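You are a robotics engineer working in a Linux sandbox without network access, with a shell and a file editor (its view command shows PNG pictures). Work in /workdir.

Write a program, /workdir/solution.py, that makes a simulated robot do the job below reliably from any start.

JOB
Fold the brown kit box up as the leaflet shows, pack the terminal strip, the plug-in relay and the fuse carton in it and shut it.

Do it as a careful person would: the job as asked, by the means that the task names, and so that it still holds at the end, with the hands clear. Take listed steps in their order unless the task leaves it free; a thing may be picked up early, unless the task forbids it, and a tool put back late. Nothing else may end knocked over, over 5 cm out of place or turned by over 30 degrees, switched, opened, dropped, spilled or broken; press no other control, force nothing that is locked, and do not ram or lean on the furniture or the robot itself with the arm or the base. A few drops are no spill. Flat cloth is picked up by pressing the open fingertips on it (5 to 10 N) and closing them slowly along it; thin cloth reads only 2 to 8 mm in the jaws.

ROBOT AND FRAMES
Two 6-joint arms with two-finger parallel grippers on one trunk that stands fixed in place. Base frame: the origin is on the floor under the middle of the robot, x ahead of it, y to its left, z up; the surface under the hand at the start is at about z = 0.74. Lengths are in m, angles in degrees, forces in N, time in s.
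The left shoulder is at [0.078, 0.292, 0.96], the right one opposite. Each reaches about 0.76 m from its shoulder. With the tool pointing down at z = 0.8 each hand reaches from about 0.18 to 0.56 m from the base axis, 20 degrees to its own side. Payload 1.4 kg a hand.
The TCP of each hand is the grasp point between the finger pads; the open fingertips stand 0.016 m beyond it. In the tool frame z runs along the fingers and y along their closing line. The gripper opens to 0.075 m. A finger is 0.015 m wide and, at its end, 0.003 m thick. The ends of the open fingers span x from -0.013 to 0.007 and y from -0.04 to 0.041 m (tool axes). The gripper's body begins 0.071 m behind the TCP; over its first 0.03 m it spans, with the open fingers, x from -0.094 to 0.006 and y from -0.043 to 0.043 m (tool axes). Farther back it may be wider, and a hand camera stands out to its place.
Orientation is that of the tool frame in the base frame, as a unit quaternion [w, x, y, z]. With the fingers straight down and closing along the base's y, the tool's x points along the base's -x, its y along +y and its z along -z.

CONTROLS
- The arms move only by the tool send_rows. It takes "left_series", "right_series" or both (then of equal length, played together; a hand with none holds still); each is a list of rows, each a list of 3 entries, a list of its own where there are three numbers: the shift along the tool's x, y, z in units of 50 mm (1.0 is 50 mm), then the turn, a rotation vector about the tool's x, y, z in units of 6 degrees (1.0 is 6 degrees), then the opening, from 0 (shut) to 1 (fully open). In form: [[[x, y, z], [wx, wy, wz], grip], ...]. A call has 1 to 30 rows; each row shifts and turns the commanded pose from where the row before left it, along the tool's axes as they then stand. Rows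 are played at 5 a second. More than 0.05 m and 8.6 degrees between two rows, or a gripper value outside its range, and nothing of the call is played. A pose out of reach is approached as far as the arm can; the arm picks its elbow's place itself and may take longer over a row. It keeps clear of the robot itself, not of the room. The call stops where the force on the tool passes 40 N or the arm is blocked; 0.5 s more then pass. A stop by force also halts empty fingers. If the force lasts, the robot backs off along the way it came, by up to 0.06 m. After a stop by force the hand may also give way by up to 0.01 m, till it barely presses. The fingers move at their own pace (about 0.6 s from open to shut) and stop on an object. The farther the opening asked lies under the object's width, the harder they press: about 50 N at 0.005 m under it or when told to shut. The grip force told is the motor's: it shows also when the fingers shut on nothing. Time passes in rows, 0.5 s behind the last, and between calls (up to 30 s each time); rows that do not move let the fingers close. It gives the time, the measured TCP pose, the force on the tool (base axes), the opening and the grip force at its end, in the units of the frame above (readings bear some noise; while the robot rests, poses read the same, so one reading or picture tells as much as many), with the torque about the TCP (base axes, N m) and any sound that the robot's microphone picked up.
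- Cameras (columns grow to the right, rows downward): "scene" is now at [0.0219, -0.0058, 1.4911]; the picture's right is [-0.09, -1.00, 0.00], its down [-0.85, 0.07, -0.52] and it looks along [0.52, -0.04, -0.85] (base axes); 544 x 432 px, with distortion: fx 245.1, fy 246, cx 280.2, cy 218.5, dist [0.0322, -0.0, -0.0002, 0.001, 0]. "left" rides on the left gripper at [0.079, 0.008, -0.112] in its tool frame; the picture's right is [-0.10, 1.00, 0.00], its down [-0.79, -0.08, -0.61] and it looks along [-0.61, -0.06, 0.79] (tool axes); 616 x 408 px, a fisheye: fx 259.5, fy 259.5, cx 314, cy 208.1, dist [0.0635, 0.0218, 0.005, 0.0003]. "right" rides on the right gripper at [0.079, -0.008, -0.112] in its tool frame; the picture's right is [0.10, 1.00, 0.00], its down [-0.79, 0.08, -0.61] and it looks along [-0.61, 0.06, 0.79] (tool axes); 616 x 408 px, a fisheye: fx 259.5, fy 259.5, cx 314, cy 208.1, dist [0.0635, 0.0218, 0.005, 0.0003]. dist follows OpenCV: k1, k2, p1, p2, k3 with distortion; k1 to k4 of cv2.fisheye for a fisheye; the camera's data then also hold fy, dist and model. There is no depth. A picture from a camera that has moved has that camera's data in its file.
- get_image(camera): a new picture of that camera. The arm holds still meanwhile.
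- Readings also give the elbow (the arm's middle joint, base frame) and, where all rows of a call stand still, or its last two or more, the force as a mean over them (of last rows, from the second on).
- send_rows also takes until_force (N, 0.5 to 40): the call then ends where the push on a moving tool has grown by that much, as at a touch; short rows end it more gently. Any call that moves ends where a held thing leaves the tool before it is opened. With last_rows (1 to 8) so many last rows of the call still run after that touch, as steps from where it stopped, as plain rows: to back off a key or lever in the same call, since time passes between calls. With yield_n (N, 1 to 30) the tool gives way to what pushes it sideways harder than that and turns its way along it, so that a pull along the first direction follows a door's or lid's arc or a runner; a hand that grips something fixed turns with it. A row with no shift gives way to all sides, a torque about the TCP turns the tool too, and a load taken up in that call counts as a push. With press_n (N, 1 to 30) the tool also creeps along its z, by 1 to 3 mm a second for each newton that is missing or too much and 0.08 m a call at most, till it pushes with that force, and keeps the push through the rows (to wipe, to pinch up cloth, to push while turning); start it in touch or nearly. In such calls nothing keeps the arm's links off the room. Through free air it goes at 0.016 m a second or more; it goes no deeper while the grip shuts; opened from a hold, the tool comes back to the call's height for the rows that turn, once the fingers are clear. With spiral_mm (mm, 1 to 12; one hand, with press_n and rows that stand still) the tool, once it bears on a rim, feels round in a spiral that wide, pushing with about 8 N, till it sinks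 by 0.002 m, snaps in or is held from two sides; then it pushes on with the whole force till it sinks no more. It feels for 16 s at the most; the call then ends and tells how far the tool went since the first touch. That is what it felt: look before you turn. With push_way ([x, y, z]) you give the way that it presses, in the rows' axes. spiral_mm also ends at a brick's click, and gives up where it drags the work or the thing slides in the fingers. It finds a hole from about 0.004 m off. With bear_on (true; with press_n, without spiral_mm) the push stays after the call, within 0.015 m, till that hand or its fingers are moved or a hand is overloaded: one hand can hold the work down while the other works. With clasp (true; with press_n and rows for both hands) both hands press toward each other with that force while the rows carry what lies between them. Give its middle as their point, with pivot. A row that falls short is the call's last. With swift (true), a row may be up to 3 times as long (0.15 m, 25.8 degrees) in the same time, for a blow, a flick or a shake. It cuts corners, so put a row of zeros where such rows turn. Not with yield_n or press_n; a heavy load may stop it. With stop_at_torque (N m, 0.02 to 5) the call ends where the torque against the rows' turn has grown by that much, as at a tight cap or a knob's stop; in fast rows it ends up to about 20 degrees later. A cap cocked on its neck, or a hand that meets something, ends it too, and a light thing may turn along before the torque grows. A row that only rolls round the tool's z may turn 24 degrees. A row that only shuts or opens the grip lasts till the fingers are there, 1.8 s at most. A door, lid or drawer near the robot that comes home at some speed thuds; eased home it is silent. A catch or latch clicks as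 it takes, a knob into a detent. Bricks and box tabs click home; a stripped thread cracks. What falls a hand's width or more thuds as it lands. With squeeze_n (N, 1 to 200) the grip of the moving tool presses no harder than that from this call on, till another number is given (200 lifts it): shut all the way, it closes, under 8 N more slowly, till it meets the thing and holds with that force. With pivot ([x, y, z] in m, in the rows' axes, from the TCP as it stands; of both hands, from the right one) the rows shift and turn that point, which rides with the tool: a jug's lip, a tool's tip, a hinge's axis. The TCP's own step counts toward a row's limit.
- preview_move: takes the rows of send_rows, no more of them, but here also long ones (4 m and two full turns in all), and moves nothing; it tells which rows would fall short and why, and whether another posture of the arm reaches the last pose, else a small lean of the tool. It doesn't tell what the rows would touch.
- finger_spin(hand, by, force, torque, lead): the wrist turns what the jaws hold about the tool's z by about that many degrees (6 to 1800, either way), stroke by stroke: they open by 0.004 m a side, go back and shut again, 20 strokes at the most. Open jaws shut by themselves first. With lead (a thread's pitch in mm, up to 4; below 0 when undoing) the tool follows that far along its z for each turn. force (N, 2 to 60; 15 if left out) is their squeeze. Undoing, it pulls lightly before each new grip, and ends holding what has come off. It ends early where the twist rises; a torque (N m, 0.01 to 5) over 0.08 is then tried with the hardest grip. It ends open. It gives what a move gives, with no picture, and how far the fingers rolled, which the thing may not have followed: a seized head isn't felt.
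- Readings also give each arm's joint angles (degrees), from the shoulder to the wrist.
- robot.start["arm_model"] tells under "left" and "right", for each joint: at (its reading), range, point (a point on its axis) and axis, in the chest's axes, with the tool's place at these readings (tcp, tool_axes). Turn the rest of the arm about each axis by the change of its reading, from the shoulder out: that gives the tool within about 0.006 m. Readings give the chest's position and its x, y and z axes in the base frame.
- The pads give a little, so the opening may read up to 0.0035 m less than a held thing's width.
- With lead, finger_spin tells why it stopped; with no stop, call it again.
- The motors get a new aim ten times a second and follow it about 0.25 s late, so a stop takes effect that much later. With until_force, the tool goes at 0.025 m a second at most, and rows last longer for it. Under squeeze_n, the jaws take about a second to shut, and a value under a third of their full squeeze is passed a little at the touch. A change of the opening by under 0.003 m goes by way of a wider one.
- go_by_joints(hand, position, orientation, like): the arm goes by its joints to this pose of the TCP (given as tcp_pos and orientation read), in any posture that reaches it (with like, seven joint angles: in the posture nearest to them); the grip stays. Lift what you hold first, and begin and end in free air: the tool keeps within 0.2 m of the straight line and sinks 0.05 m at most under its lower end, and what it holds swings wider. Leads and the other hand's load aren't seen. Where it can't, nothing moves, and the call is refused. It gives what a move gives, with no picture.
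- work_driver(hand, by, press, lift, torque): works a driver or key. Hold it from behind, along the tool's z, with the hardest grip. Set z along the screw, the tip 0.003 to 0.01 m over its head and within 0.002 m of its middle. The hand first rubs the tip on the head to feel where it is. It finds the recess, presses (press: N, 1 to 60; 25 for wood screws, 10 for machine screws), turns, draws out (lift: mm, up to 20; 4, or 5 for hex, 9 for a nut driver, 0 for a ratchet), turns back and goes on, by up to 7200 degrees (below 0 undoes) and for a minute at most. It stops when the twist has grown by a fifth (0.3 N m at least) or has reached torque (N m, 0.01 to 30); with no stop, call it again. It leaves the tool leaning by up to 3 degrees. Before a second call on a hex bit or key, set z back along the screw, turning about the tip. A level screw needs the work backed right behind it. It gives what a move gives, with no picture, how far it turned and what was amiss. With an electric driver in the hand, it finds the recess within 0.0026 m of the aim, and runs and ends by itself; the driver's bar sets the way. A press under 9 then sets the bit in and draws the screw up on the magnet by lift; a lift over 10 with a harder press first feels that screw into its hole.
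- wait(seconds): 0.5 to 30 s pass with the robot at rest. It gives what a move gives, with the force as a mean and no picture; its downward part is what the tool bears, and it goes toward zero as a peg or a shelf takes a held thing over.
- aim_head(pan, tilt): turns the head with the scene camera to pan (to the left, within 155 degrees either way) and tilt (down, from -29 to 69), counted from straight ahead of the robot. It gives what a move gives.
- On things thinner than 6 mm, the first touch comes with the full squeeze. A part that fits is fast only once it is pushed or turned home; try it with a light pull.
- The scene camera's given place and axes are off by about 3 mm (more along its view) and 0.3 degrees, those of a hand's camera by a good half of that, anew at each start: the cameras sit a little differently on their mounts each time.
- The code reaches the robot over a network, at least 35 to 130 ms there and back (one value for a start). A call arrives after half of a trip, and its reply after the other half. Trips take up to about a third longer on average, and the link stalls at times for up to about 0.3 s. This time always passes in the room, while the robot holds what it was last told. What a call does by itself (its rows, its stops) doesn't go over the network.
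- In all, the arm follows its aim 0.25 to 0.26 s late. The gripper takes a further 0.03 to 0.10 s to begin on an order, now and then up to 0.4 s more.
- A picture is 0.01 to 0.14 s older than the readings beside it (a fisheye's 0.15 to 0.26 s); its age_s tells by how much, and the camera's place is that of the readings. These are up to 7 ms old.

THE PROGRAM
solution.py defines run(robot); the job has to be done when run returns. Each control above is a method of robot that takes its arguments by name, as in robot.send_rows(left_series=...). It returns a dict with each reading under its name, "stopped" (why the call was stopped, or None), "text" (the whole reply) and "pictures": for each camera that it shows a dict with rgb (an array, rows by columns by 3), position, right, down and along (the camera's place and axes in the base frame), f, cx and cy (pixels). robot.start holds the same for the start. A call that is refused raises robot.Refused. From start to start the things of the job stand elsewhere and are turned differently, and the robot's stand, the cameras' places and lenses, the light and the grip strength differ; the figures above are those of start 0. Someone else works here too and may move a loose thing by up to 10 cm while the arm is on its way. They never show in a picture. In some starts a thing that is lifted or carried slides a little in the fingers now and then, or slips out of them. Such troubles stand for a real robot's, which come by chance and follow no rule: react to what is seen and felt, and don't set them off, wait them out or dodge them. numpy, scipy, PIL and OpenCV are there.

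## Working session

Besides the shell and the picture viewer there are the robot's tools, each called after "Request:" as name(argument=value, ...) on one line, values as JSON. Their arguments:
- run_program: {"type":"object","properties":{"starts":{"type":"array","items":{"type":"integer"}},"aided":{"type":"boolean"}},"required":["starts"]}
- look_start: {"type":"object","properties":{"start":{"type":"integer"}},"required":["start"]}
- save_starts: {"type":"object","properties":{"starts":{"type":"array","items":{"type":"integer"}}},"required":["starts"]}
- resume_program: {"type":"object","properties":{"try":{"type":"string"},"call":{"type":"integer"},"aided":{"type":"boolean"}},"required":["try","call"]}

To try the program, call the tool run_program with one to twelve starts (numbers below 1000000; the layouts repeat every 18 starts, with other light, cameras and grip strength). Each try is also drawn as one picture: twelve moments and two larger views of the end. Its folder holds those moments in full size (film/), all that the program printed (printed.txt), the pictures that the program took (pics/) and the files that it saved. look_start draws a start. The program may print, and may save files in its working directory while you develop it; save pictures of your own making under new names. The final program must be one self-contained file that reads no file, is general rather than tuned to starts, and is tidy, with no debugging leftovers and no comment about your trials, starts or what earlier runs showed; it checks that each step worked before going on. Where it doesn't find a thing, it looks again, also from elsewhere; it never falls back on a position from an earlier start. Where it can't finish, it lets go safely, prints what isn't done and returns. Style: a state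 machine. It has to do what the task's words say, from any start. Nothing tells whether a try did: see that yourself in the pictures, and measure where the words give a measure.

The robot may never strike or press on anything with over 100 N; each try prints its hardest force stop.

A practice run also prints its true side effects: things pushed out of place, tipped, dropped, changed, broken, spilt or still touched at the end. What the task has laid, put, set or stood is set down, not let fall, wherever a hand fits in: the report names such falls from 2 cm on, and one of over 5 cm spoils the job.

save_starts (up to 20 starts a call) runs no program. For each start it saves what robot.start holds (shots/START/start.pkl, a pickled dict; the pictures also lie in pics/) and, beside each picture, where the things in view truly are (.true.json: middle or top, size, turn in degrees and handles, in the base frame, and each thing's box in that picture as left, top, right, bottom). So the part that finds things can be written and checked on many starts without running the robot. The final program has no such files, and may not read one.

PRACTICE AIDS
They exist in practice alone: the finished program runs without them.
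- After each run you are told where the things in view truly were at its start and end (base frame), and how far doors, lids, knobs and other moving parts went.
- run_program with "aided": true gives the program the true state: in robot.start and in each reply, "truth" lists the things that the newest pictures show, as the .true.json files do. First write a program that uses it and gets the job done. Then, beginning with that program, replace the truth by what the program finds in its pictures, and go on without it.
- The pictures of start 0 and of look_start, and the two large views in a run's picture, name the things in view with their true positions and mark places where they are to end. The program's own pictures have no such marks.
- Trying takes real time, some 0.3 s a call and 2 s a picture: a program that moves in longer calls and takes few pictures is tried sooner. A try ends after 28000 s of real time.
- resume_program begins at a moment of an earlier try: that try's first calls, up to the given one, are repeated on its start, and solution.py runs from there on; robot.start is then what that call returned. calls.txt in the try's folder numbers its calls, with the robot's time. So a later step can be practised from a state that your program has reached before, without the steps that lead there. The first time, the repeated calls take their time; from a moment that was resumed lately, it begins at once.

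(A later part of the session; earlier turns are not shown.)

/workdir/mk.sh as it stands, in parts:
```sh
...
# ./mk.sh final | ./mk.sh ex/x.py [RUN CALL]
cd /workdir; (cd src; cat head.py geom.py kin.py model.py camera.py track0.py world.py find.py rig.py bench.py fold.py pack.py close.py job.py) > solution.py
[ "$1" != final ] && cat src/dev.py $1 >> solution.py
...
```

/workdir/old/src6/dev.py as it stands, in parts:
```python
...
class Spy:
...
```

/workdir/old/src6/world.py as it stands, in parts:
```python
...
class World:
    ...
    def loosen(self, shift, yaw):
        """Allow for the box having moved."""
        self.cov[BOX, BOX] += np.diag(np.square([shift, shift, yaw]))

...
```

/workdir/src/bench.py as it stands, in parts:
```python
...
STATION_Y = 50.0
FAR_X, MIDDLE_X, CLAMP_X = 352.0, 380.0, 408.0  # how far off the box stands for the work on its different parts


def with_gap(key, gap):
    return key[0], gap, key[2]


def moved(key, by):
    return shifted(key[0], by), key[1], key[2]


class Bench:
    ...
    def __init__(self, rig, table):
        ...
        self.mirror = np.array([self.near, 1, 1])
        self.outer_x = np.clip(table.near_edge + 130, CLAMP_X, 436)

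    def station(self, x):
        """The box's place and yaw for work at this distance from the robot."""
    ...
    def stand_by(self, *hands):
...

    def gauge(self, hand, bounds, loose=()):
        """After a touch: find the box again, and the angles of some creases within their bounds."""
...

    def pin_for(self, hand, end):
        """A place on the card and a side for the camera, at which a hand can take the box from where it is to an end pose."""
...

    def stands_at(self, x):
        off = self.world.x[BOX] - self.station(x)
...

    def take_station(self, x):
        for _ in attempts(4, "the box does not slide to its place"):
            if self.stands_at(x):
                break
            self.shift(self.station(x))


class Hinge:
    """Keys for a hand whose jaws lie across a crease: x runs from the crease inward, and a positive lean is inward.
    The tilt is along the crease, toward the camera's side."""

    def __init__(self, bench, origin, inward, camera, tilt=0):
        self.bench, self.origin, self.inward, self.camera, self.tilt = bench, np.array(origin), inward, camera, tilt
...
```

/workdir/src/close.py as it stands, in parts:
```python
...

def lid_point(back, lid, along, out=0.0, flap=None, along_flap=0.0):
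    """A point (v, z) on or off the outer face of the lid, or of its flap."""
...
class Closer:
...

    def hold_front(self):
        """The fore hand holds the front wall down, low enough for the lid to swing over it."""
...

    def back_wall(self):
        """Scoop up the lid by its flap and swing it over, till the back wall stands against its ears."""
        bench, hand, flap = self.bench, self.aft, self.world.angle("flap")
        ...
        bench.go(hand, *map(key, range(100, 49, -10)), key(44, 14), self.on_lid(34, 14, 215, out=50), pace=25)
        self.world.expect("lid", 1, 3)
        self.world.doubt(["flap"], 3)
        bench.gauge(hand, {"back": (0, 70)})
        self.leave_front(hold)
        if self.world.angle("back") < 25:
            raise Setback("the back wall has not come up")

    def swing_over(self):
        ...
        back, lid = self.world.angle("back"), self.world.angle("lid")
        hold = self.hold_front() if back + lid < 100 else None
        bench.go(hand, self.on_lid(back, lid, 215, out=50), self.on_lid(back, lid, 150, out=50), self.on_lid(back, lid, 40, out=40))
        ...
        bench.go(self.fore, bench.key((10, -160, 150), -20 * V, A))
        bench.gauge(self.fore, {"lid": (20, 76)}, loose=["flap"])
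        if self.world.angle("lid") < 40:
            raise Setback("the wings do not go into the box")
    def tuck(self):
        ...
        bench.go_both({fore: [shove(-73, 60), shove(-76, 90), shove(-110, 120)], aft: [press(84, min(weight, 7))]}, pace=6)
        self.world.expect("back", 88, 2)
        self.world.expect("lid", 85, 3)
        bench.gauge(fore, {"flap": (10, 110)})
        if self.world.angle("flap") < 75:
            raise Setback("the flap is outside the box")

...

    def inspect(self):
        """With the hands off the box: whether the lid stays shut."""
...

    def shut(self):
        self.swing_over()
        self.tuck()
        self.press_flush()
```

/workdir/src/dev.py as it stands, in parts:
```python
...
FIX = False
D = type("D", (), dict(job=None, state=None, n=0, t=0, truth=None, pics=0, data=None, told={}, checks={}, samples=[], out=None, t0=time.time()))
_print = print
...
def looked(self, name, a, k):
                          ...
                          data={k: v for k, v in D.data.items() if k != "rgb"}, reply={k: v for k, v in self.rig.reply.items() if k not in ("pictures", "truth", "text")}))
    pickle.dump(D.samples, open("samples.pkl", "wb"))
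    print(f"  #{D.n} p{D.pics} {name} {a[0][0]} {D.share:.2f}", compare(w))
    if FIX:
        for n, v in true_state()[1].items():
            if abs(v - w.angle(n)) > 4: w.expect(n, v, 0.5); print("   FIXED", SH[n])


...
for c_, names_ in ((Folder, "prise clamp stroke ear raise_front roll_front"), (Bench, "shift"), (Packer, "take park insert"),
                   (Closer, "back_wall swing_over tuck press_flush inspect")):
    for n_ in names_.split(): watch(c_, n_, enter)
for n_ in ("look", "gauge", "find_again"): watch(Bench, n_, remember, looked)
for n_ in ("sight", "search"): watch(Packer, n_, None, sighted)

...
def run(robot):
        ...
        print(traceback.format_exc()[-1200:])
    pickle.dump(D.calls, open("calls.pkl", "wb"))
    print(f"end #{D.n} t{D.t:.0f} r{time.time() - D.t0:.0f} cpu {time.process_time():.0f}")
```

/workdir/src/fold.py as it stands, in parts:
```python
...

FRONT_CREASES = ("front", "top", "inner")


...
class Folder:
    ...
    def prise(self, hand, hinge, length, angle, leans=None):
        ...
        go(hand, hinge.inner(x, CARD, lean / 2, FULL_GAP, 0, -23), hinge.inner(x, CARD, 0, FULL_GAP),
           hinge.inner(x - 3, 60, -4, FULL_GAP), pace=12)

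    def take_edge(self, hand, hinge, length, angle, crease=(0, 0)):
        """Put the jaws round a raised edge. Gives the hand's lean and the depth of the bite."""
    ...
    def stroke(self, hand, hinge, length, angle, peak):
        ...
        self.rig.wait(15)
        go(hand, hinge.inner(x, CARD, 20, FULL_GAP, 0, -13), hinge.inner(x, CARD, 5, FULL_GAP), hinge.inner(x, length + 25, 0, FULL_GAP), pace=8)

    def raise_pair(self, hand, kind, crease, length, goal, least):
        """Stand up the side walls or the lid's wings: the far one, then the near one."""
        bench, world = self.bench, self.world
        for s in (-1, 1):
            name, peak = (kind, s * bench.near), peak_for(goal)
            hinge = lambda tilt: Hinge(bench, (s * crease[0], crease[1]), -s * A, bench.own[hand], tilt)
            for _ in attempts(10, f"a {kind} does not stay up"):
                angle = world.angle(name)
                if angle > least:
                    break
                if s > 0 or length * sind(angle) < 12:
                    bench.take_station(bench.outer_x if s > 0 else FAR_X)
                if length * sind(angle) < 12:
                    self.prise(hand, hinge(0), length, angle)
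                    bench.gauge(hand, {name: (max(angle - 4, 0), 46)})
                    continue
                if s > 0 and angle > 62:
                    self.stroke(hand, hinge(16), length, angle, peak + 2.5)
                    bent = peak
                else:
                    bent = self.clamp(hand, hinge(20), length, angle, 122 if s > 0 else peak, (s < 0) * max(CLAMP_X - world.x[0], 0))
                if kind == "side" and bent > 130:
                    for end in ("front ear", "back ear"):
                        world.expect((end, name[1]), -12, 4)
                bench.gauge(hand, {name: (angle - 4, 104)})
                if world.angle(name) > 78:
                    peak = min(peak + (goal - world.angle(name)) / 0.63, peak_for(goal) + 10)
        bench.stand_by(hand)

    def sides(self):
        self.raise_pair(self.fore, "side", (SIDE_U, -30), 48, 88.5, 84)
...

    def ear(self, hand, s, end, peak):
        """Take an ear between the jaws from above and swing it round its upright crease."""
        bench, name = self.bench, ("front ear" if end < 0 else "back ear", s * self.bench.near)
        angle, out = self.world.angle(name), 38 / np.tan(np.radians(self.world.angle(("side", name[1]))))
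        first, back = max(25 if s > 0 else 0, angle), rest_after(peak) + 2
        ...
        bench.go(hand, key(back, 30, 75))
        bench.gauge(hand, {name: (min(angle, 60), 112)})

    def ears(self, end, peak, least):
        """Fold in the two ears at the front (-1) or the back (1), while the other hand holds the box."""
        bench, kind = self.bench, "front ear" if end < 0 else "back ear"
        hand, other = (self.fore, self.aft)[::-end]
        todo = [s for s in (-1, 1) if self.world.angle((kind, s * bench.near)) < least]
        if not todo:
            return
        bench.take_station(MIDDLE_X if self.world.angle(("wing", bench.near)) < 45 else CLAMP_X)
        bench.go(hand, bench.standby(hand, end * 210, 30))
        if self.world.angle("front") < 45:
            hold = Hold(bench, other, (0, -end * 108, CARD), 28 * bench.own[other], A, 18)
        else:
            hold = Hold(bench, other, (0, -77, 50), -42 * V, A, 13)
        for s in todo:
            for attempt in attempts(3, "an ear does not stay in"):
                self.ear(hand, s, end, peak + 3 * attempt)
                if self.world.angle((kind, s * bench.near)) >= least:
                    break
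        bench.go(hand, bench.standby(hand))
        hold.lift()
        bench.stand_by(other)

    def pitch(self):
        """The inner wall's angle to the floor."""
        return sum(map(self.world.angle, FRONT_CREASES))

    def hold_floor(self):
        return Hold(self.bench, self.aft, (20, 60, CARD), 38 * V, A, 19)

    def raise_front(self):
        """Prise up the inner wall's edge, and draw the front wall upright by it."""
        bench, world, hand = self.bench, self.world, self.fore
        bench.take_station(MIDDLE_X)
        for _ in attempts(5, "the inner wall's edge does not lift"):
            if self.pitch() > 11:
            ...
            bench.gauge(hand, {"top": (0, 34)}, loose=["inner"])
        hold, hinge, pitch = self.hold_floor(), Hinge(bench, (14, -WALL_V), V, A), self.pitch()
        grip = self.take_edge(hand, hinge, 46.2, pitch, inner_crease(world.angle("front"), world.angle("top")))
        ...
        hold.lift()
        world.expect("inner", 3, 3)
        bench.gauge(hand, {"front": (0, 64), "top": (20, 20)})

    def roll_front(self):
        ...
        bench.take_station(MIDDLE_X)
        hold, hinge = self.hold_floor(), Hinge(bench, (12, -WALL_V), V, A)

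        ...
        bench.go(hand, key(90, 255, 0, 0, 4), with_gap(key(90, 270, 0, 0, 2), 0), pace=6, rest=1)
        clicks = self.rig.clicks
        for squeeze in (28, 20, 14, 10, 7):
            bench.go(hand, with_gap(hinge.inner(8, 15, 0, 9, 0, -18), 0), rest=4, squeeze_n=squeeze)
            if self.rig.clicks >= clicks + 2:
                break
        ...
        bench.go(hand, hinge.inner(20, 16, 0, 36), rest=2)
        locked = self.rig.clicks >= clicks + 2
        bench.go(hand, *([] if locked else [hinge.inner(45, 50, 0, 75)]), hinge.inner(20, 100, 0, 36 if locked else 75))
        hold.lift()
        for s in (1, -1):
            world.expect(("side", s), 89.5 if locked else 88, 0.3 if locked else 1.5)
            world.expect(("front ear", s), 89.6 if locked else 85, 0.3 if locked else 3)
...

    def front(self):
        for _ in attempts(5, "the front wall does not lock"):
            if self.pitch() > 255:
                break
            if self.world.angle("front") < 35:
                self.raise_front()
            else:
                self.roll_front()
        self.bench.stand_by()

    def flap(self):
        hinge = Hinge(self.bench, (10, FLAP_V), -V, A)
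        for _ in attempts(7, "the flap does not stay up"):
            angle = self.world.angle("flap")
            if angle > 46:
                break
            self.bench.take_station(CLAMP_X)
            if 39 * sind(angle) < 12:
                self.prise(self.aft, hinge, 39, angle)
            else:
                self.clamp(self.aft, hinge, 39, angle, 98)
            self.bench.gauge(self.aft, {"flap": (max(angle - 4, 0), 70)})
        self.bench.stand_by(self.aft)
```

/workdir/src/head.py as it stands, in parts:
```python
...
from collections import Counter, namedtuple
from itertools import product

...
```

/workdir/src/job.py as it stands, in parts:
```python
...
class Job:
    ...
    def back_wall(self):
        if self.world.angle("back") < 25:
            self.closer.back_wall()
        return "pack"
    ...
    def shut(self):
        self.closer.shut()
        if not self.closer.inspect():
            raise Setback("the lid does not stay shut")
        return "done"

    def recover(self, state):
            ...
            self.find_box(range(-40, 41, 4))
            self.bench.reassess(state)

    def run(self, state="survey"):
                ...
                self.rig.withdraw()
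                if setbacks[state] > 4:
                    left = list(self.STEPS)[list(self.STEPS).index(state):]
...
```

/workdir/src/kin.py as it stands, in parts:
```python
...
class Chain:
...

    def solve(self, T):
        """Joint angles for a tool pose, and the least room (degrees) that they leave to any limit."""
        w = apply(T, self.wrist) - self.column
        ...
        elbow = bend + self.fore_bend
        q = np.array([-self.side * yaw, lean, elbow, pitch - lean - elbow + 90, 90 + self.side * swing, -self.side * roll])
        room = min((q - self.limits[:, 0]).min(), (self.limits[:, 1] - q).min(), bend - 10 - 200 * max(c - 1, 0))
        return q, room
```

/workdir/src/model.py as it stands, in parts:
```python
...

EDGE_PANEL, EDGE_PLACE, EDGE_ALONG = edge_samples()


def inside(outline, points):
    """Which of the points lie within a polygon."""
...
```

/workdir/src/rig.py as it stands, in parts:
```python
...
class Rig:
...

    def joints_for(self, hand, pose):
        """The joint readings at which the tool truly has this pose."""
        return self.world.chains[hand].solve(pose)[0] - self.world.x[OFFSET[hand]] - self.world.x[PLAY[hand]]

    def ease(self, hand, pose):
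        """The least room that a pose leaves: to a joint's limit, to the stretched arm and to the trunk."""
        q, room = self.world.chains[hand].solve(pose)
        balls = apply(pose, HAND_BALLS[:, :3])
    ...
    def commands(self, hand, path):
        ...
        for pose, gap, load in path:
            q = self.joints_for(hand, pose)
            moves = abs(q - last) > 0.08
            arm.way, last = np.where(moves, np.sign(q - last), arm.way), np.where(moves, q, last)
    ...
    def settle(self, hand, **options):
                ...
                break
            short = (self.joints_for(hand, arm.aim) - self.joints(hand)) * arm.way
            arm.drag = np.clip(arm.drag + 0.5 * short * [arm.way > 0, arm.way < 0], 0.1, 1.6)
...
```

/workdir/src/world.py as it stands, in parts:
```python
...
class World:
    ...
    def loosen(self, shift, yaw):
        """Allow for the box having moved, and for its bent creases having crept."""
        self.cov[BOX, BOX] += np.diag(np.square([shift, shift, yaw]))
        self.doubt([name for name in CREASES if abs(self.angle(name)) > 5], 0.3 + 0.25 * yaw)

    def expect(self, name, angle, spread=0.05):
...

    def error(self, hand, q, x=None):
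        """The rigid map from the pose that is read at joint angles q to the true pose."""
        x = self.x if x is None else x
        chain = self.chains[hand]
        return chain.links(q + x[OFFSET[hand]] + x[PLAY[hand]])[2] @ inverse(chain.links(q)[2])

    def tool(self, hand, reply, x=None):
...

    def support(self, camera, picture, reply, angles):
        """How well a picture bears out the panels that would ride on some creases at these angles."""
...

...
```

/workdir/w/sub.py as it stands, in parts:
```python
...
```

```bash
cd /workdir; python3 w/calls.py 067 0 160 q
```

```text
#140 take_ed<main l [-162,-23,31] off[-17,7,-3] g39/0 F[-2,1,2] q[21,77,25,87,64,-66] dq[-0.2,1.0,-1.8,-3.0,-0.1,-0.4] c[-0.1,0.7,-0.8,-2.9,-0.4,-0.4] r [14,267,112] off[-2,2,1] g75/0 F[-2,-0,-0] q[15,9,120,47,74,-75] dq[-0.2,0.1,-0.3,0.0,0.3,0.2] c[-0.3,-0.6,0.2,0.2,-0.2,-0.2] s-=9  
#141 settle<look l [-165,-20,45] off[-21,10,11] g39/0 F[-1,1,1] q[21,75,27,86,64,-66] dq[0.0,-1.6,-0.2,-4.0,-0.0,0.1] c[0.2,-0.8,0.2,-2.9,-0.3,0.4]   
#142 settle<look l [-156,-24,32] off[-12,6,-2] g39/0 F[4,-2,-0] q[21,76,27,87,64,-66] dq[-0.0,-0.3,0.6,-3.2,-0.0,-0.3] c[0.2,0.3,0.3,-2.9,-0.3,-0.2]   
#143 settle<look l [-157,-24,33] off[-13,6,-1] g39/0 F[-1,-0,0] q[21,77,25,88,64,-66] dq[-0.0,0.7,-1.6,-2.2,-0.1,0.0] c[0.2,0.4,0.0,-2.9,-0.3,0.4]   
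#144 settle<look l [-155,-25,29] off[-10,5,-6] g39/0 F[-1,-0,-1] q[21,77,26,88,64,-66] dq[0.1,0.7,-0.6,-2.5,0.0,-0.1] c[0.2,-0.2,0.2,-2.9,0.4,0.3]   
#147 take_ed<main l [-165,-20,-1] off[-21,10,-7] g39/0 F[2,-1,1] q[21,85,16,87,64,-66] dq[0.2,-0.4,1.7,-6.8,0.1,-0.0] c[0.2,-0.7,1.7,-7.2,0.4,-0.1]   
#148 settle<take_ed l [-169,-19,-1] off[-25,11,-7] g39/0 F[-1,0,-1] q[21,82,20,84,64,-65] dq[-0.1,-2.7,6.3,-10.1,-0.1,-0.0] c[-0.1,-1.0,1.8,-7.7,-0.3,-0.1]   
#149 settle<take_ed l [-174,-16,2] off[-29,14,-5] g39/1 F[1,-1,2] q[21,81,23,81,64,-66] dq[0.0,-4.1,8.7,-12.4,-0.1,-0.1] c[0.1,-0.2,2.1,-8.2,0.3,-0.1]   
#150 settle<take_ed l [-172,-17,1] off[-28,13,-5] g39/0 F[0,0,1] q[21,83,19,84,64,-65] dq[0.1,-2.2,4.9,-10.0,0.0,0.1] c[0.1,-0.2,2.1,-8.2,0.3,0.3]   
#151 settle<take_ed l [-175,-17,2] off[-31,13,-5] g39/0 F[-2,0,3] q[21,82,20,83,64,-66] dq[-0.1,-2.9,6.1,-11.2,-0.1,-0.0] c[-0.1,-0.2,2.1,-8.2,0.3,0.3]   
#152 take_ed<main l [-165,-18,7] off[-29,12,4] g24/1 F[3,-1,5] q[21,79,25,81,64,-66] dq[-0.0,-4.8,7.6,-10.5,0.1,-0.2] c[0.1,0.7,0.9,-3.8,1.0,0.1] s-=5  
#154 main<run l [-152,-23,-0] off[-16,7,-6] g11/0 F[3,-1,3] q[21,84,19,86,64,-65] dq[-0.0,-2.1,4.8,-7.4,0.1,0.1] c[-0.1,0.6,1.9,-7.5,0.3,0.1] s-=3  
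#156 main<run l [-157,-20,1] off[-23,10,-11] g7/2 F[-1,1,4] q[21,84,17,85,64,-66] dq[-0.1,-0.8,3.2,-8.6,-0.2,-0.1] c[-0.1,0.6,1.9,-8.1,0.3,-0.3]   
#158 main<run l [-156,-18,1] off[-25,12,-17] g7/1 F[-0,-0,3] q[21,83,19,84,64,-65] dq[-0.0,-1.0,4.8,-10.3,-0.1,0.0] c[0.1,0.6,1.9,-8.7,0.8,0.1]   
#160 main<run l [-158,-17,18] off[-30,13,-6] g2/0 F[1,-1,0] q[21,80,21,84,64,-65] dq[-0.1,-2.8,5.8,-10.6,0.0,-0.0] c[0.1,-0.2,0.2,-7.6,0.8,0.1] s-=7  
```

```bash
cd /workdir; cp -r src old/src_064; python3 - <<'Q'
exec(open('w/sub.py').read())
sub('kin.py',('''    def solve(self, T):
        """Joint angles for a tool pose, and the least room (degrees) that they leave to any limit."""''','''    def solve(self, T, offset=0):
        """Joint angles for a tool pose, less their offset, and the least room (degrees) that they leave to any limit."""'''),
('''90 + self.side * swing, -self.side * roll])
''','''90 + self.side * swing, -self.side * roll]) - offset
'''),('''        return q, room
''','''        return q, room

    def reach(self, T, offset, tip):
        """Joint angles within the limits. Where a joint runs out, the tool's tip keeps its place and the tool leans."""
        q = self.solve(T, offset)[0]
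        for _ in range(3):
            held = np.clip(q, *(self.limits + [1.5, -1.5]).T)
            points, axes, tool = self.links(held + offset)
            miss = apply(T, tip) - apply(tool, tip)
            if np.linalg.norm(miss) < 0.2:
                break
            J = np.radians(np.cross(axes[:3], apply(tool, tip) - points[:3])).T
            q = held + np.r_[np.linalg.solve(J.T @ J + 0.02 * np.eye(3), J.T @ miss).clip(-10, 10), 0, 0, 0]
        return q
'''))
sub('rig.py',('''    def joints_for(self, hand, pose):
        """The joint readings at which the tool truly has this pose."""
        return self.world.chains[hand].solve(pose)[0] - self.world.x[OFFSET[hand]] - self.world.x[PLAY[hand]]
''','''    def joints_for(self, hand, pose, load=NO_LOAD):
        """The joint readings at which the tool truly has this pose."""
        return self.world.chains[hand].reach(pose, self.world.offset(hand), load[3:])
'''),('q, room = self.world.chains[hand].solve(pose)','q, room = self.world.chains[hand].solve(pose, self.world.offset(hand))'),
('''            q = self.joints_for(hand, pose)
''','''            q = self.joints_for(hand, pose, load)
'''),('short = (self.joints_for(hand, arm.aim) - self.joints(hand)) * arm.way','short = (self.joints_for(hand, arm.aim, arm.load) - self.joints(hand)) * arm.way'))
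sub('world.py',('''        """Allow for the box having moved, and for its bent creases having crept."""
''','''        """Allow for the box having moved."""
'''),('''        self.doubt([name for name in CREASES if abs(self.angle(name)) > 5], 0.3 + 0.25 * yaw)
''',''),('''    def error(self, hand, q, x=None):
        """The rigid map from the pose that is read at joint angles q to the true pose."""
        x = self.x if x is None else x
        chain = self.chains[hand]
        return chain.links(q + x[OFFSET[hand]] + x[PLAY[hand]])[2] @ inverse(chain.links(q)[2])
''','''    def offset(self, hand, x=None):
        """How far an arm's joints truly stand from their readings."""
        x = self.x if x is None else x
        return x[OFFSET[hand]] + x[PLAY[hand]]

    def error(self, hand, q, x=None):
        """The rigid map from the pose that is read at joint angles q to the true pose."""
        chain = self.chains[hand]
        return chain.links(q + self.offset(hand, x))[2] @ inverse(chain.links(q)[2])
'''))
between('world.py','    def support(','    def track(','''    def measure(self, views, guesses):
        """Set some creases to the guess that the views bear out best, and refine it."""
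        support = lambda guess: sum(view.support({**self.angles(), **guess}) for view in views)
        best = max(guesses, key=support)
        for span in (6, 2) if len(best) > 1 else (3,):
            for name in list(best):
                best = max(({**best, name: best[name] + span * step} for step in sorted(np.linspace(-1, 1, 9), key=abs)), key=support)
        for name, angle in best.items():
            self.expect(name, angle, 0.8)

''')
sub('model.py',('''EDGE_PANEL, EDGE_PLACE, EDGE_ALONG = edge_samples()
''','''EDGE_PANEL, EDGE_PLACE, EDGE_ALONG = edge_samples()
RIMS = {name: np.vstack([np.linspace([*a, CARD / 2], [*b, CARD / 2], 6)[1:] for a, b in zip(outline, np.roll(outline, -1, 0))])
        for name, (_, _, _, outline) in PANELS.items()}
'''))
s=open('src/track0.py').read().rstrip('\n')+'''


class BoxView:
    """A picture of the box from a known place, against which crease angles are tried."""

    def __init__(self, picture, eye, angles):
        self.picture, self.eye = picture, eye
        red, blue = picture.smooth[..., 0], picture.smooth[..., 2]
        brown = (red - blue) / (red + blue + 10)
        card = np.percentile(np.r_[brown[self.silhouette(panel_frames(angles)) & (picture.usable > 0)], 0.2], 60)
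        self.cardlike = picture.usable * np.clip(4 * brown / max(card, 0.12) - 2, -1, 1)

    def silhouette(self, frames):
        mask, back = np.zeros_like(self.picture.usable), inverse(self.eye)
        for name, F in frames.items():
            cv2.fillPoly(mask, [np.round(8 * self.picture.pixels(apply(back @ F, RIMS[name]))).astype(np.int32)], 1, shift=3)
        return mask > 0

    def support(self, angles):
        """How well the picture's edges and its brown area bear out the angles."""
        edges = visible_edges(self.picture, self.eye, angles)
        _, offsets, strengths, seen = find_edges(self.picture, self.eye, edges, 2.0)
        matches = np.clip(strengths / 20, 0, 1) * np.exp(-0.5 * (offsets / 1.2) ** 2)
        return np.sum(matches[seen] - 0.35) + 0.011 * self.cardlike[self.silhouette(edges["frames"])].sum()


'''
open('src/track0.py','w').write(s)
between('bench.py','    def gauge(','    def pin_for(','''    def find_again(self, hand, skip=()):
        """After a touch that may have moved the box, and turned the creases to skip. Gives the view."""
        world, picture = self.world, self.rig.picture(hand)
        world.loosen(9, 3)
        if world.track(hand, picture, self.rig.reply, (24, 16, 10, 6, 4, 3, 3), skip) < 0.3:
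            raise Setback("the box is not where it was")
        return BoxView(picture, inverse(world.box()) @ world.eye(hand, picture, self.rig.reply), world.angles())

    def lookout(self, hand, a, v, lean=20, z=90):
        """A key from which a hand's camera sees the box at a slant."""
        return self.key((a, v, z), lean * self.own[hand], self.own[hand])

    def gauge(self, hand, lookout, *searches):
        """Measure creases from where the hand is and from a lookout. Each search is a list of guesses for some angles."""
        names = [name for guesses in searches for name in guesses[0]]
        views = [self.find_again(hand, names)]
        if lookout:
            self.rig.travel(hand, lookout[0], gap=0)
            views.append(self.find_again(hand, names))
        for guesses in searches:
            self.world.measure(views, guesses)

''')
sub('bench.py',('''def moved(key, by):''','''def sweep(name, low, high, step=3):
    return [{name: angle} for angle in np.arange(low, high + 1, step)]


def moved(key, by):'''),('FAR_X, MIDDLE_X, CLAMP_X = 352.0,','FAR_X, MIDDLE_X, CLAMP_X = 338.0,'))
Q
cat src/find.py | sed -n 1,123p
```

```text
# ---------------------------------------------------------------- finding the box, the parts and the free table

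PART_HEIGHT = 21.0
STRIP, RELAY, CARTON = "terminal strip", "plug-in relay", "fuse carton"
PART_SIZE = {STRIP: (90, 28), RELAY: (46, 28), CARTON: (70, 42)}
COLOURED_SIZE = {STRIP: (90, 28), RELAY: (35, 28), CARTON: (70, 42)}
Sighting = namedtuple("Sighting", "place yaw fit")


def rectangle(place, yaw, size):
    return place + np.array([(1, 1), (-1, 1), (-1, -1), (1, -1)]) * size / 2 @ [heading(yaw), heading(yaw + 90)]


def hull(points):
    return cv2.convexHull(np.asarray(points, np.float32))


class TopView:
    """A picture laid onto a level plane, as a grid with x down its rows and y along them."""

    def __init__(self, picture, eye, height, step, middle=(460, 0), size=(680, 1280)):
        self.eye, self.step, self.height = eye[:3, 3], step, TABLE_Z + height
        self.corner = np.array(middle) - np.array(size) / 2
        self.places = self.corner + step * np.moveaxis(np.indices([int(s / step) for s in size]), 0, -1)
        local = apply(inverse(eye), np.dstack([self.places, np.full(self.places.shape[:2], self.height)]))
        pixels = picture.pixels(local)
        self.framed = picture.sees(pixels, past_arms=True) & (unit(local)[..., 2] > 0.35)
        self.seen = self.framed & picture.sees(pixels)
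        self.rgb = picture.sample(pixels)
        shares = (self.rgb + 7) / (self.rgb.sum(-1, keepdims=True) + 21)
        grey = self.seen & (np.ptp(shares, axis=-1) < 0.11)
        self.tint = shares - (np.median(shares[grey], 0) if grey.any() else 1 / 3)

    def shadow(self, points):
        """Where points of the room show in the view."""
        return self.eye[:2] + (points[:, :2] - self.eye[:2]) * (self.eye[2] - self.height) / (self.eye[2] - points[:, 2:])

    def brownness(self):
        return np.clip((self.tint[..., 0] - self.tint[..., 2] - 0.1) / 0.05, -1, 1) * self.seen

    def find_box(self, box, angles, turns):
        """Match the box's outline, turned by any of these angles: its place and yaw, and the share that matches."""
        frames, brown, half, best = panel_frames(angles), self.brownness().astype(np.float32), int(370 / self.step), (-1, None)
        outlines = [apply(box @ frames[name], [(u, v, 0) for u, v in PANELS[name][3]]) for name in PANELS]
        yaw = np.degrees(np.arctan2(box[1, 0], box[0, 0]))
        for angle in turns:
            shape = np.zeros((2 * half + 1,) * 2, np.uint8)
            for outline in outlines:
                cells = (self.shadow(apply(about(box[:3, 3], Z, angle), outline)) - box[:2, 3]) / self.step + half
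                cv2.fillPoly(shape, [np.round(cells[:, ::-1]).astype(np.int32)], 1)
            pattern = 2.0 * shape - cv2.dilate(shape, np.ones((9, 9), np.uint8))
            match = cv2.filter2D(brown, -1, pattern / abs(pattern).sum(), borderType=cv2.BORDER_CONSTANT)
            if match.max() > best[0]:
                best = match.max(), [*self.places.reshape(-1, 2)[match.argmax()], yaw + angle]
        return best[1], best[0]

    def blobs(self, name):
        """The places covered by each patch that has a part's colours."""
        r, g, b = np.moveaxis(self.tint, -1, 0)
        seed = self.framed & {STRIP: b - np.maximum(r, g) > 0.07, RELAY: (r - g > 0.08) & (r - g > g - b + 0.045),
                              CARTON: g - np.maximum(r, b) > 0.04}[name]
        patches, count = label(cv2.dilate(seed.astype(np.uint8), np.ones((int(9 / self.step) | 1,) * 2, np.uint8)))
        for i in range(1, count + 1):
            patch = seed & (patches == i)
            if patch.sum() * self.step ** 2 < 90:
                continue
            if name == CARTON:
                near = self.framed & (np.linalg.norm(self.places - self.places[patch].mean(0), axis=-1) < 55)
                white = near & (self.rgb[..., 2] > 0.76 * np.percentile(self.rgb[near, 2], 93))
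                joined = label(cv2.dilate((patch | white).astype(np.uint8), np.ones((3, 3), np.uint8)))[0]
                patch |= white & np.isin(joined, joined[patch])
            yield self.places[patch]

    def find_part(self, name):
        """The best match of a part's outline among the patches of its colour. The view lies at the part's top."""
        best = Sighting(None, 0, 0)
        for places in self.blobs(name):
            outline = hull(places)
            moments = cv2.moments(outline)
            if not moments["m00"]:
                continue
            middle = np.array([moments["m10"], moments["m01"]]) / moments["m00"]
            foot = self.shadow(np.array([[*middle, self.height - PART_HEIGHT]]))[0] - middle
            foot *= 0.3 if name == CARTON else 1
            # One end of the relay is black, so that its coloured faces may show across it alone.
            for yaw, lengthwise in product(range(0, 180, 3), (1, 0) if name == RELAY else (1,)):
                side = foot - (1 - lengthwise) * (foot @ heading(yaw)) * heading(yaw)
                top = rectangle(middle - side / 2, yaw, COLOURED_SIZE[name])
                model = hull(np.vstack([top, top + side]))
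                common = cv2.intersectConvexConvex(outline, model)[0]
                fit = common / (moments["m00"] + cv2.contourArea(model) - common)
                if fit > best.fit:
                    best = Sighting(middle - side / 2, yaw, fit)
        return best


class Table:
    """What the head camera has seen of the table: where it ends, and where the leaflet stands."""

    def __init__(self, view, loose):
        """`loose` marks the cells that the blank and the parts cover."""
        self.places = view.places
        x, y = np.moveaxis(view.places, -1, 0)
        light = view.rgb.sum(-1)
        brown = view.tint[..., 0] - view.tint[..., 2]
        middle = view.seen & ~loose & (abs(x - 420) < 120) & (abs(y) < 450)
        other = (light > 1.6 * np.median(light[middle])) | (brown > np.median(brown[middle]) + 0.045)
        self.barred = cv2.morphologyEx((view.seen & ~loose & other).astype(np.uint8), cv2.MORPH_OPEN, np.ones((3, 3))) > 0
        ahead = abs(y[0]) < 330
        beyond = (self.barred[:, ahead].sum(1) > 0.4 * (view.seen & ~loose)[:, ahead].sum(1) + 5) & (x[:, 0] < 340)
        self.near_edge = x[beyond, 0].max(initial=120) + 30
        self.foot = np.where(self.barred & (x > 480) & (abs(y) < 450), x, 2000).min(0)

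    def room(self, place):
        """How far a place lies from the table's edges and the leaflet."""
        return min(np.linalg.norm(self.places[self.barred] - place, axis=1).min(initial=999) - 15, place[0] - self.near_edge)

    def headroom(self, points):
        """How far points of the room stay in front of the leaning leaflet."""
        foot = np.interp(points[:, 1], self.places[0, :, 1], self.foot)
        return (foot + 0.55 * (points[:, 2] - TABLE_Z) - points[:, 0]).min()
```

```bash
cd /workdir; python3 - <<'Q'
exec(open('w/sub.py').read())
sub('head.py',('from itertools import product','from contextlib import contextmanager\nfrom itertools import product'))
between('bench.py','    def lookout(','    def pin_for(','''    def gauge(self, hand, lookout, *searches):
        """Measure creases from where the hand is and from a lookout. Each search is a list of guesses for some angles."""
        names = [name for guesses in searches for name in guesses[0]]
        views = [self.find_again(hand, names)]
        if lookout:
            camera = A if lookout.sideways else self.own[hand]
            self.rig.travel(hand, self.key(lookout.tip, lookout.lean * self.own[hand], camera)[0], gap=0)
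            views.append(self.find_again(hand, names))
        for guesses in searches:
            self.world.measure(views, guesses)

    @contextmanager
    def checked(self, *gauging):
        """Round a touch that may turn creases: they are gauged after it, or after the setback that cuts it short."""
        self.unchecked = gauging
        yield
        self.gauge(*gauging)
        self.unchecked = None

    def reassess(self):
        self.stand_by()
        self.gauge(*self.unchecked or (self.fore, None))
        self.unchecked = None

''')
between('bench.py','    def stands_at(','class Hinge','''    def take_station(self, x):
        """Slide the box to where the work at hand is in reach. It trails the fingers, so they aim beyond."""
        goal = self.station(x)
        for attempt in attempts(6, "the box does not slide to its place"):
            off = self.world.x[BOX] - goal
            off[2] = wrap(off[2])
            if (abs(off - [4 * np.sign(x - MIDDLE_X), 0, 0]) < np.multiply([14, 24, 5.5], max(1, attempt / 2))).all():
                break
            self.shift(goal - np.clip(0.3 * (1 + attempt) * off, [-7, -10, -7], [7, 10, 7]))


''')
sub('bench.py',('''        self.outer_x = np.clip(table.near_edge + 130, CLAMP_X, 436)
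''','''        self.outer_x = np.clip(table.near_edge + 130, CLAMP_X, 436)
        self.unchecked = None
'''),('''

def with_gap(''','''Lookout = namedtuple("Lookout", "tip lean sideways", defaults=(20, False))  # a place from which a hand sees the box at a slant


def with_gap('''))
s=open('src/bench.py').read().rstrip('\n')+'''


class FrontHold(Hold):
    """The fore hand holds the front wall down, low enough for the lid to swing over it."""

    def __init__(self, bench, weight=12):
        bench.go(bench.fore, bench.key((20, -110, 120), -20 * V, unit(A + V), 50))
        super().__init__(bench, bench.fore, (20, -72, 50), -30 * V, V, weight, gap=50, rise=35)

    def leave(self):
        key = lambda v, z: self.bench.key((20, v, z), -30 * V, V, 50)
        self.lift(1)
        self.bench.go(self.hand, key(-80, 62), key(-125, 75), self.bench.key((20, -160, 130), -25 * V, unit(2 * A + V), 60), pace=15)


'''
open('src/bench.py','w').write(s)

between('fold.py','    def raise_pair(','    def sides(','''    def raise_pair(self, hand, kind, crease, length, goal, least):
        """Stand up the side walls or the lid's wings: the far one, then the near one."""
        bench, world = self.bench, self.world
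        for s in (-1, 1):
            name, peak = (kind, s * bench.near), peak_for(goal)
            hinge = lambda tilt: Hinge(bench, (s * crease[0], crease[1]), -s * A, bench.own[hand], tilt)
            lookout = Lookout((-25 * s, -60 if kind == "side" else 210, 90))
            for _ in attempts(12, f"a {kind} does not stay up"):
                angle = world.angle(name)
                if angle > least:
                    break
                if s > 0 or angle < 40:
                    bench.take_station(bench.outer_x if s > 0 else FAR_X)
                with bench.checked(hand, lookout, sweep(name, 0, 104)):
                    if length * sind(angle) < LEAST_BITE:
                        bent = self.prise(hand, hinge(0), length, angle)
                    elif s > 0 and angle > 62:
                        bent = self.stroke(hand, hinge(16), length, angle, peak + 2.5)
                    else:
                        bent = self.clamp(hand, hinge(20), length, angle, 122 if s > 0 else peak, (s < 0) * max(CLAMP_X - world.x[0], 0))
                    if kind == "side" and bent > 130:
                        for end in ("front ear", "back ear"):
                            world.expect((end, name[1]), -13, 3)
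                if world.angle(name) > 78:
                    peak = min(peak + (goal - world.angle(name)) / 0.63, peak_for(goal) + 10)
        bench.stand_by(hand)

''')
sub('fold.py',('''FRONT_CREASES = ("front", "top", "inner")
''','''LEAST_BITE = 11.0  # how high an edge has to stand for the jaws to take it
FRONT_CREASES = ("front", "top", "inner")
FRONT_HOME = dict(front=89.5, top=80, inner=99)
FRONT_STAGES = [(0, 0, 0), (0, 16, 0), (20, 16, 3), (36, 14, 9), (52, 19, 3), (52, 35, 30), (52, 53, 58)]
FRONT_GUESSES = [FRONT_HOME] + [dict(zip(FRONT_CREASES, angles)) for a, b in zip(FRONT_STAGES, FRONT_STAGES[1:]) for angles in np.linspace(a, b, 6)]
'''),
('''           hinge.inner(x - 3, 60, -4, FULL_GAP), pace=12)
''','''           hinge.inner(x - 3, 60, -4, FULL_GAP), pace=12)
        return 2 * lean
'''),
('''hinge.inner(x, length + 25, 0, FULL_GAP), pace=8)
''','''hinge.inner(x, length + 25, 0, FULL_GAP), pace=8)
        return peak
'''),
('''        bench.gauge(hand, {name: (min(angle, 60), 112)})
''',''),
('''        bench, name = self.bench, ("front ear" if end < 0 else "back ear", s * self.bench.near)
''','''        bench, name = self.bench, self.ear_name(s, end)
'''),
('''    def ear(self, hand''','''    def ear_name(self, s, end):
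        return "front ear" if end < 0 else "back ear", s * self.bench.near

    def ear(self, hand'''))
between('fold.py','    def ears(','    def pitch(','''    def ears(self, end, peak, least):
        """Fold in the two ears at the front (-1) or the back (1), while the other hand holds the box."""
        bench, world = self.bench, self.world
        hand, other = (self.fore, self.aft)[::-end]
        lookout = Lookout((0, -130, 90), 0) if end < 0 else Lookout((0, 75, 90))
        todo = [s for s in (-1, 1) if world.angle(self.ear_name(s, end)) < least]
        if not todo:
            return
        bench.take_station(MIDDLE_X if world.angle(("wing", bench.near)) < 45 else CLAMP_X)
        bench.go(hand, bench.standby(hand, end * 210, 30))
        locked = self.pitch() > 255
        if locked:
            hold = Hold(bench, other, (0, -77, 50), -42 * V, A, 13)
        else:
            hold = Hold(bench, other, (0, -end * 108, CARD), 28 * bench.own[other], A, 18)
        for s in todo:
            name = self.ear_name(s, end)
            searches = [sweep(name, -21, 112)] + ([] if locked else [sweep(("side", name[1]), 66, 96)])
            for attempt in attempts(4, "an ear does not stay in"):
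                with bench.checked(hand, lookout, *searches):
                    self.ear(hand, s, end, peak + 2 * attempt)
                if world.angle(name) >= least - 5 * attempt:
                    break
        bench.go(hand, bench.standby(hand))
        hold.lift()
        bench.stand_by(other)

''')
between('fold.py','    def raise_front(','        hold, hinge, pitch = self.hold_floor()','''    def raise_front(self):
        """Draw the front wall upright by the inner wall's edge."""
        bench, world, hand = self.bench, self.world, self.fore
''')
sub('fold.py',('''        world.expect("inner", 3, 3)
        bench.gauge(hand, {"front": (0, 64), "top": (20, 20)})
''',''),('''        bench.take_station(MIDDLE_X)
        hold, hinge = self.hold_floor(), Hinge(bench, (12''','''        hold, hinge = self.hold_floor(), Hinge(bench, (12'''),
('''        clicks = self.rig.clicks
''',''),('if self.rig.clicks >= clicks + 2:','if self.rig.clicks >= 2:'),('locked = self.rig.clicks >= clicks + 2','locked = self.rig.clicks >= 2'))
between('fold.py','''        for s in (1, -1):
            world.expect(("side", s), 89.5 if''',None,'''
    def front(self):
        """Raise the front wall and roll it over the ears, until it stays and both of its tabs have clicked."""
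        bench, world = self.bench, self.world
        for _ in attempts(9, "the front wall does not stay rolled over"):
            if self.pitch() > 255:
                break
            bench.take_station(MIDDLE_X)
            flat = self.pitch() < 11 and world.angle("front") < 6
            with bench.checked(self.fore, Lookout((0, -140, 90 if flat else 125), 0), FRONT_GUESSES):
                if flat:
                    self.prise(self.fore, Hinge(bench, (18, 3 - INNER_V), V, A), 49.2, self.pitch(), (5, 13, 20, 26, 32, 38))
                elif world.angle("front") < 35:
                    self.raise_front()
                else:
                    self.roll_front()
        for name, angle in [*FRONT_HOME.items(), *product(product(("side", "front ear"), (1, -1)), [89.5])]:
            world.expect(name, angle)
        bench.stand_by()
        for weight in (14, 20, 24):
            if self.rig.clicks < 2:
                FrontHold(bench, weight).leave()
                bench.stand_by(self.fore)

    def flap(self):
        bench, hinge = self.bench, Hinge(self.bench, (10, FLAP_V), -V, A)
        for _ in attempts(8, "the flap does not stay up"):
            angle = self.world.angle("flap")
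            if angle > 46:
                break
            bench.take_station(CLAMP_X)
            with bench.checked(self.aft, Lookout((0, 270, 90), 0), sweep("flap", 0, 72)):
                if 39 * sind(angle) < LEAST_BITE:
                    self.prise(self.aft, hinge, 39, angle)
                else:
                    self.clamp(self.aft, hinge, 39, angle, 98)
        bench.stand_by(self.aft)


''')
between('close.py','    def hold_front(','    def back_wall(','')
sub('close.py',('''def lid_point(''','''LID_LOOKOUT = Lookout((20, -155, 140), sideways=True)
LID_SHUT = [dict(back=88, lid=lid, flap=85) for lid in range(78, 97, 2)]
LID_AJAR = [dict(back=back, lid=lid, flap=54) for back, lid in product(range(36, 92, 5), range(0, 76, 5))]


def lid_point('''),
('''        bench.take_station(CLAMP_X)
        hold = self.hold_front()
''','''        hold = FrontHold(bench)
'''),('''        self.world.expect("lid", 1, 3)
        self.world.doubt(["flap"], 3)
        bench.gauge(hand, {"back": (0, 70)})
        self.leave_front(hold)
        if self.world.angle("back") < 25:
            raise Setback("the back wall has not come up")
''','''        hold.leave()

    def back_wall(self):
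        for _ in attempts(4, "the back wall does not come up"):
            if self.world.angle("back") > 25:
                break
            self.bench.take_station(CLAMP_X)
            with self.bench.checked(self.fore, LID_LOOKOUT, sweep("back", 0, 70, 2)):
                self.scoop()
'''),('''    def back_wall(self):
        """Scoop''','''    def scoop(self):
        """Scoop'''),('hold = self.hold_front() if back','hold = FrontHold(bench) if back'),('self.leave_front(hold)','hold.leave()'),
('''        bench.gauge(self.fore, {"lid": (20, 76)}, loose=["flap"])
''','''        bench.gauge(self.fore, LID_LOOKOUT._replace(tip=(50, -150, 120)), sweep("lid", 10, 76, 2))
'''),('''        self.world.expect("back", 88, 2)
        self.world.expect("lid", 85, 3)
        bench.gauge(fore, {"flap": (10, 110)})
        if self.world.angle("flap") < 75:
''','''        bench.gauge(fore, None, LID_SHUT + [dict(back=88, lid=lid, flap=flap) for lid, flap in product(range(66, 92, 3), (0, 15, 30, 45))])
        if self.world.angle("flap") < 60:
'''))
between('close.py','    def inspect(',None,'''    def shut(self):
        """Shut the lid, and see that it stays shut with the hands off the box."""
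        for _ in attempts(4, "the lid does not stay shut"):
            if self.pitch() > 177:
                break
            with self.bench.checked(self.fore, LID_LOOKOUT, LID_SHUT + LID_AJAR):
                if self.pitch() < 165:
                    self.swing_over()
                    self.tuck()
                self.press_flush()
                self.bench.stand_by()
                self.rig.wait(10)


''')
sub('job.py',('''        if self.world.angle("back") < 25:
            self.closer.back_wall()''','''        self.closer.back_wall()'''),('''        if not self.closer.inspect():
            raise Setback("the lid does not stay shut")
''',''),('self.bench.reassess(state)','self.bench.reassess()'),('setbacks[state] > 4','setbacks[state] > 6'))
sub('dev.py',('"back_wall swing_over tuck press_flush inspect"','"scoop swing_over tuck press_flush"'),
('''for n_ in ("look", "gauge", "find_again"): watch(Bench, n_, remember, looked)
''','''for n_ in ("look", "find_again"): watch(Bench, n_, remember, looked)
watch(Bench, "gauge", lambda self, *a: setattr(D, "gauge", len(D.samples)), gauged)
'''),
('''    pickle.dump(D.samples, open("samples.pkl", "wb"))
    print(f"  #{D.n} p{D.pics} {name} {a[0][0]} {D.share:.2f}", compare(w))
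    if FIX:
        for n, v in true_state()[1].items():
            if abs(v - w.angle(n)) > 4: w.expect(n, v, 0.5); print("   FIXED", SH[n])
''','''    if D.gauge is None: print(f"  #{D.n} p{D.pics} {name} {a[0][0]} {D.share:.2f}", compare(w))


def gauged(self, name, a, k):
    w = self.world; views = D.samples[D.gauge:]; D.gauge = None
    if views: views[-1].update(gauge=a, views=len(views), result=w.x.copy())
    print(f"  #{D.n} p{D.pics} gauge {a[0][0]} {D.share:.2f}", compare(w))
    if FIX:
        for n, v in true_state()[1].items():
            if abs(v - w.angle(n)) > FIX: w.expect(n, v, 0.5); print("   FIXED", SH[n])
'''),('D = type("D", (), dict(job=None,','D = type("D", (), dict(gauge=None, job=None,'),
('''    pickle.dump(D.calls,''','''    for s in D.samples:
        if "gauge" in s: s["gauge"] = (s["gauge"][0], None, *s["gauge"][2:])
    pickle.dump(D.samples, open("samples.pkl", "wb")); pickle.dump(D.calls,'''))
Q
cat > w/v8.py <<'Q'
exec(open('/workdir/w/off.py').read())
import time
def view(s,names):
    w,p=setup(s);w.loosen(9,3)
    for n,v in s['true'].items():
        if not any(carries(m,n) for m in names): w.expect(n,v)
    sh=w.track(s['a'][0],p,s['reply'],(24,16,10,6,4,3,3),names)
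    return w,BoxView(p,inverse(w.box())@w.eye(s['a'][0],p,s['reply']),w.angles()),sh
def test(ss,guesses):
    t=time.time();names=list(guesses[0]);V_=[view(s,names) for s in ss];w=V_[-1][0];w.measure([v[1] for v in V_],guesses)
    print(ss[0]['run'][9:],[s['pic'] for s in ss],np.round([v[2] for v in V_],2),*[f"{SH[n]} {ss[-1]['true'].get(n,np.nan):.0f}({w.angle(n)-ss[-1]['true'].get(n,np.nan):+.0f})" for n in names],f'{time.time()-t:.1f}s')
for r in('064_start1','064_start4','064_start13'):
    S=samples(r);G=[s for s in S if s['name']=='gauge']
    test([G[-3]],sweep('lid',10,76,2))
    test([G[-2]],LID_SHUT + [dict(back=88, lid=lid, flap=flap) for lid, flap in product(range(66, 92, 3), (0, 15, 30, 45))])
    test([G[-1]],LID_SHUT+LID_AJAR);test([G[-1],G[-2]],LID_SHUT+LID_AJAR)
    for s in S:
        if s['name']!='look' and s['a'][0]==('left' if s['near']>0 else 'right') and 5<s['true'].get('top',0) and s['true'].get('back',0)<5 and s['true'].get(('wing',-s['near']),0)<5: test([s],FRONT_GUESSES)
Q
OMP_NUM_THREADS=1 python3 w/v8.py
```

```text
1 [129] [0.5] lid 51(-0) 1.4s
1 [131] [0.5] back 88(+1) lid 95(-0) flap 85(+0) 2.5s
1 [132] [1.] back nan(+nan) lid 95(-20) flap 85(-38) 6.0s
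1 [132, 131] [1.  0.5] back 88(+1) lid 95(-0) flap 85(+0) 11.6s
1 [71] [0.9] front -0(+2) top 10(-2) inner -1(+1) 2.3s
1 [73] [1.] front -0(+0) top 16(-2) inner -1(+1) 2.3s
1 [76] [0.8] front 52(+0) top 19(-0) inner 1(+2) 2.4s
1 [79] [0.9] front 90(-1) top 79(-3) inner 100(+5) 2.4s
1 [82] [1.] front 90(+3) top 79(-4) inner 100(-1) 2.3s
4 [110] [0.5] lid 50(+0) 1.2s
4 [112] [0.7] back 88(+0) lid 94(-7) flap 86(-58) 2.4s
4 [113] [1.] back nan(+nan) lid 94(-11) flap 85(-8) 5.8s
4 [113, 112] [1.  0.7] back 88(+4) lid 94(-1) flap 86(-0) 12.0s
4 [55] [0.9] front -0(+0) top 10(+2) inner -1(+1) 2.3s
4 [57] [0.9] front -0(+5) top 14(+4) inner -1(+2) 2.5s
4 [60] [0.9] front 47(+1) top 20(-2) inner 6(-1) 2.3s
4 [63] [1.] front 47(+1) top 20(-1) inner 6(-1) 2.3s
4 [66] [0.9] front 90(-0) top 80(+4) inner 98(-4) 2.3s
4 [69] [1.] front 90(+1) top 80(-8) inner 98(+0) 2.3s
13 [119] [0.4] lid 48(+0) 1.2s
13 [121] [0.8] back 88(+0) lid 93(-6) flap 86(-64) 2.4s
13 [122] [0.9] back nan(+nan) lid 94(-10) flap 85(-3) 5.7s
13 [122, 121] [0.9 0.8] back 88(+1) lid 93(+3) flap 86(-1) 11.7s
13 [64] [0.9] front -0(+0) top 10(+1) inner -1(+1) 2.5s
13 [66] [0.9] front -0(+4) top 14(+3) inner 0(+1) 2.4s
13 [69] [0.8] front 51(+1) top 16(+3) inner 5(-6) 2.4s
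13 [72] [0.7] front 52(+1) top 53(-4) inner 55(+3) 2.6s
13 [75] [0.8] front 90(+2) top 79(+7) inner 100(+4) 2.3s
13 [78] [1.] front 90(+4) top 79(+1) inner 100(-1) 2.2s
```

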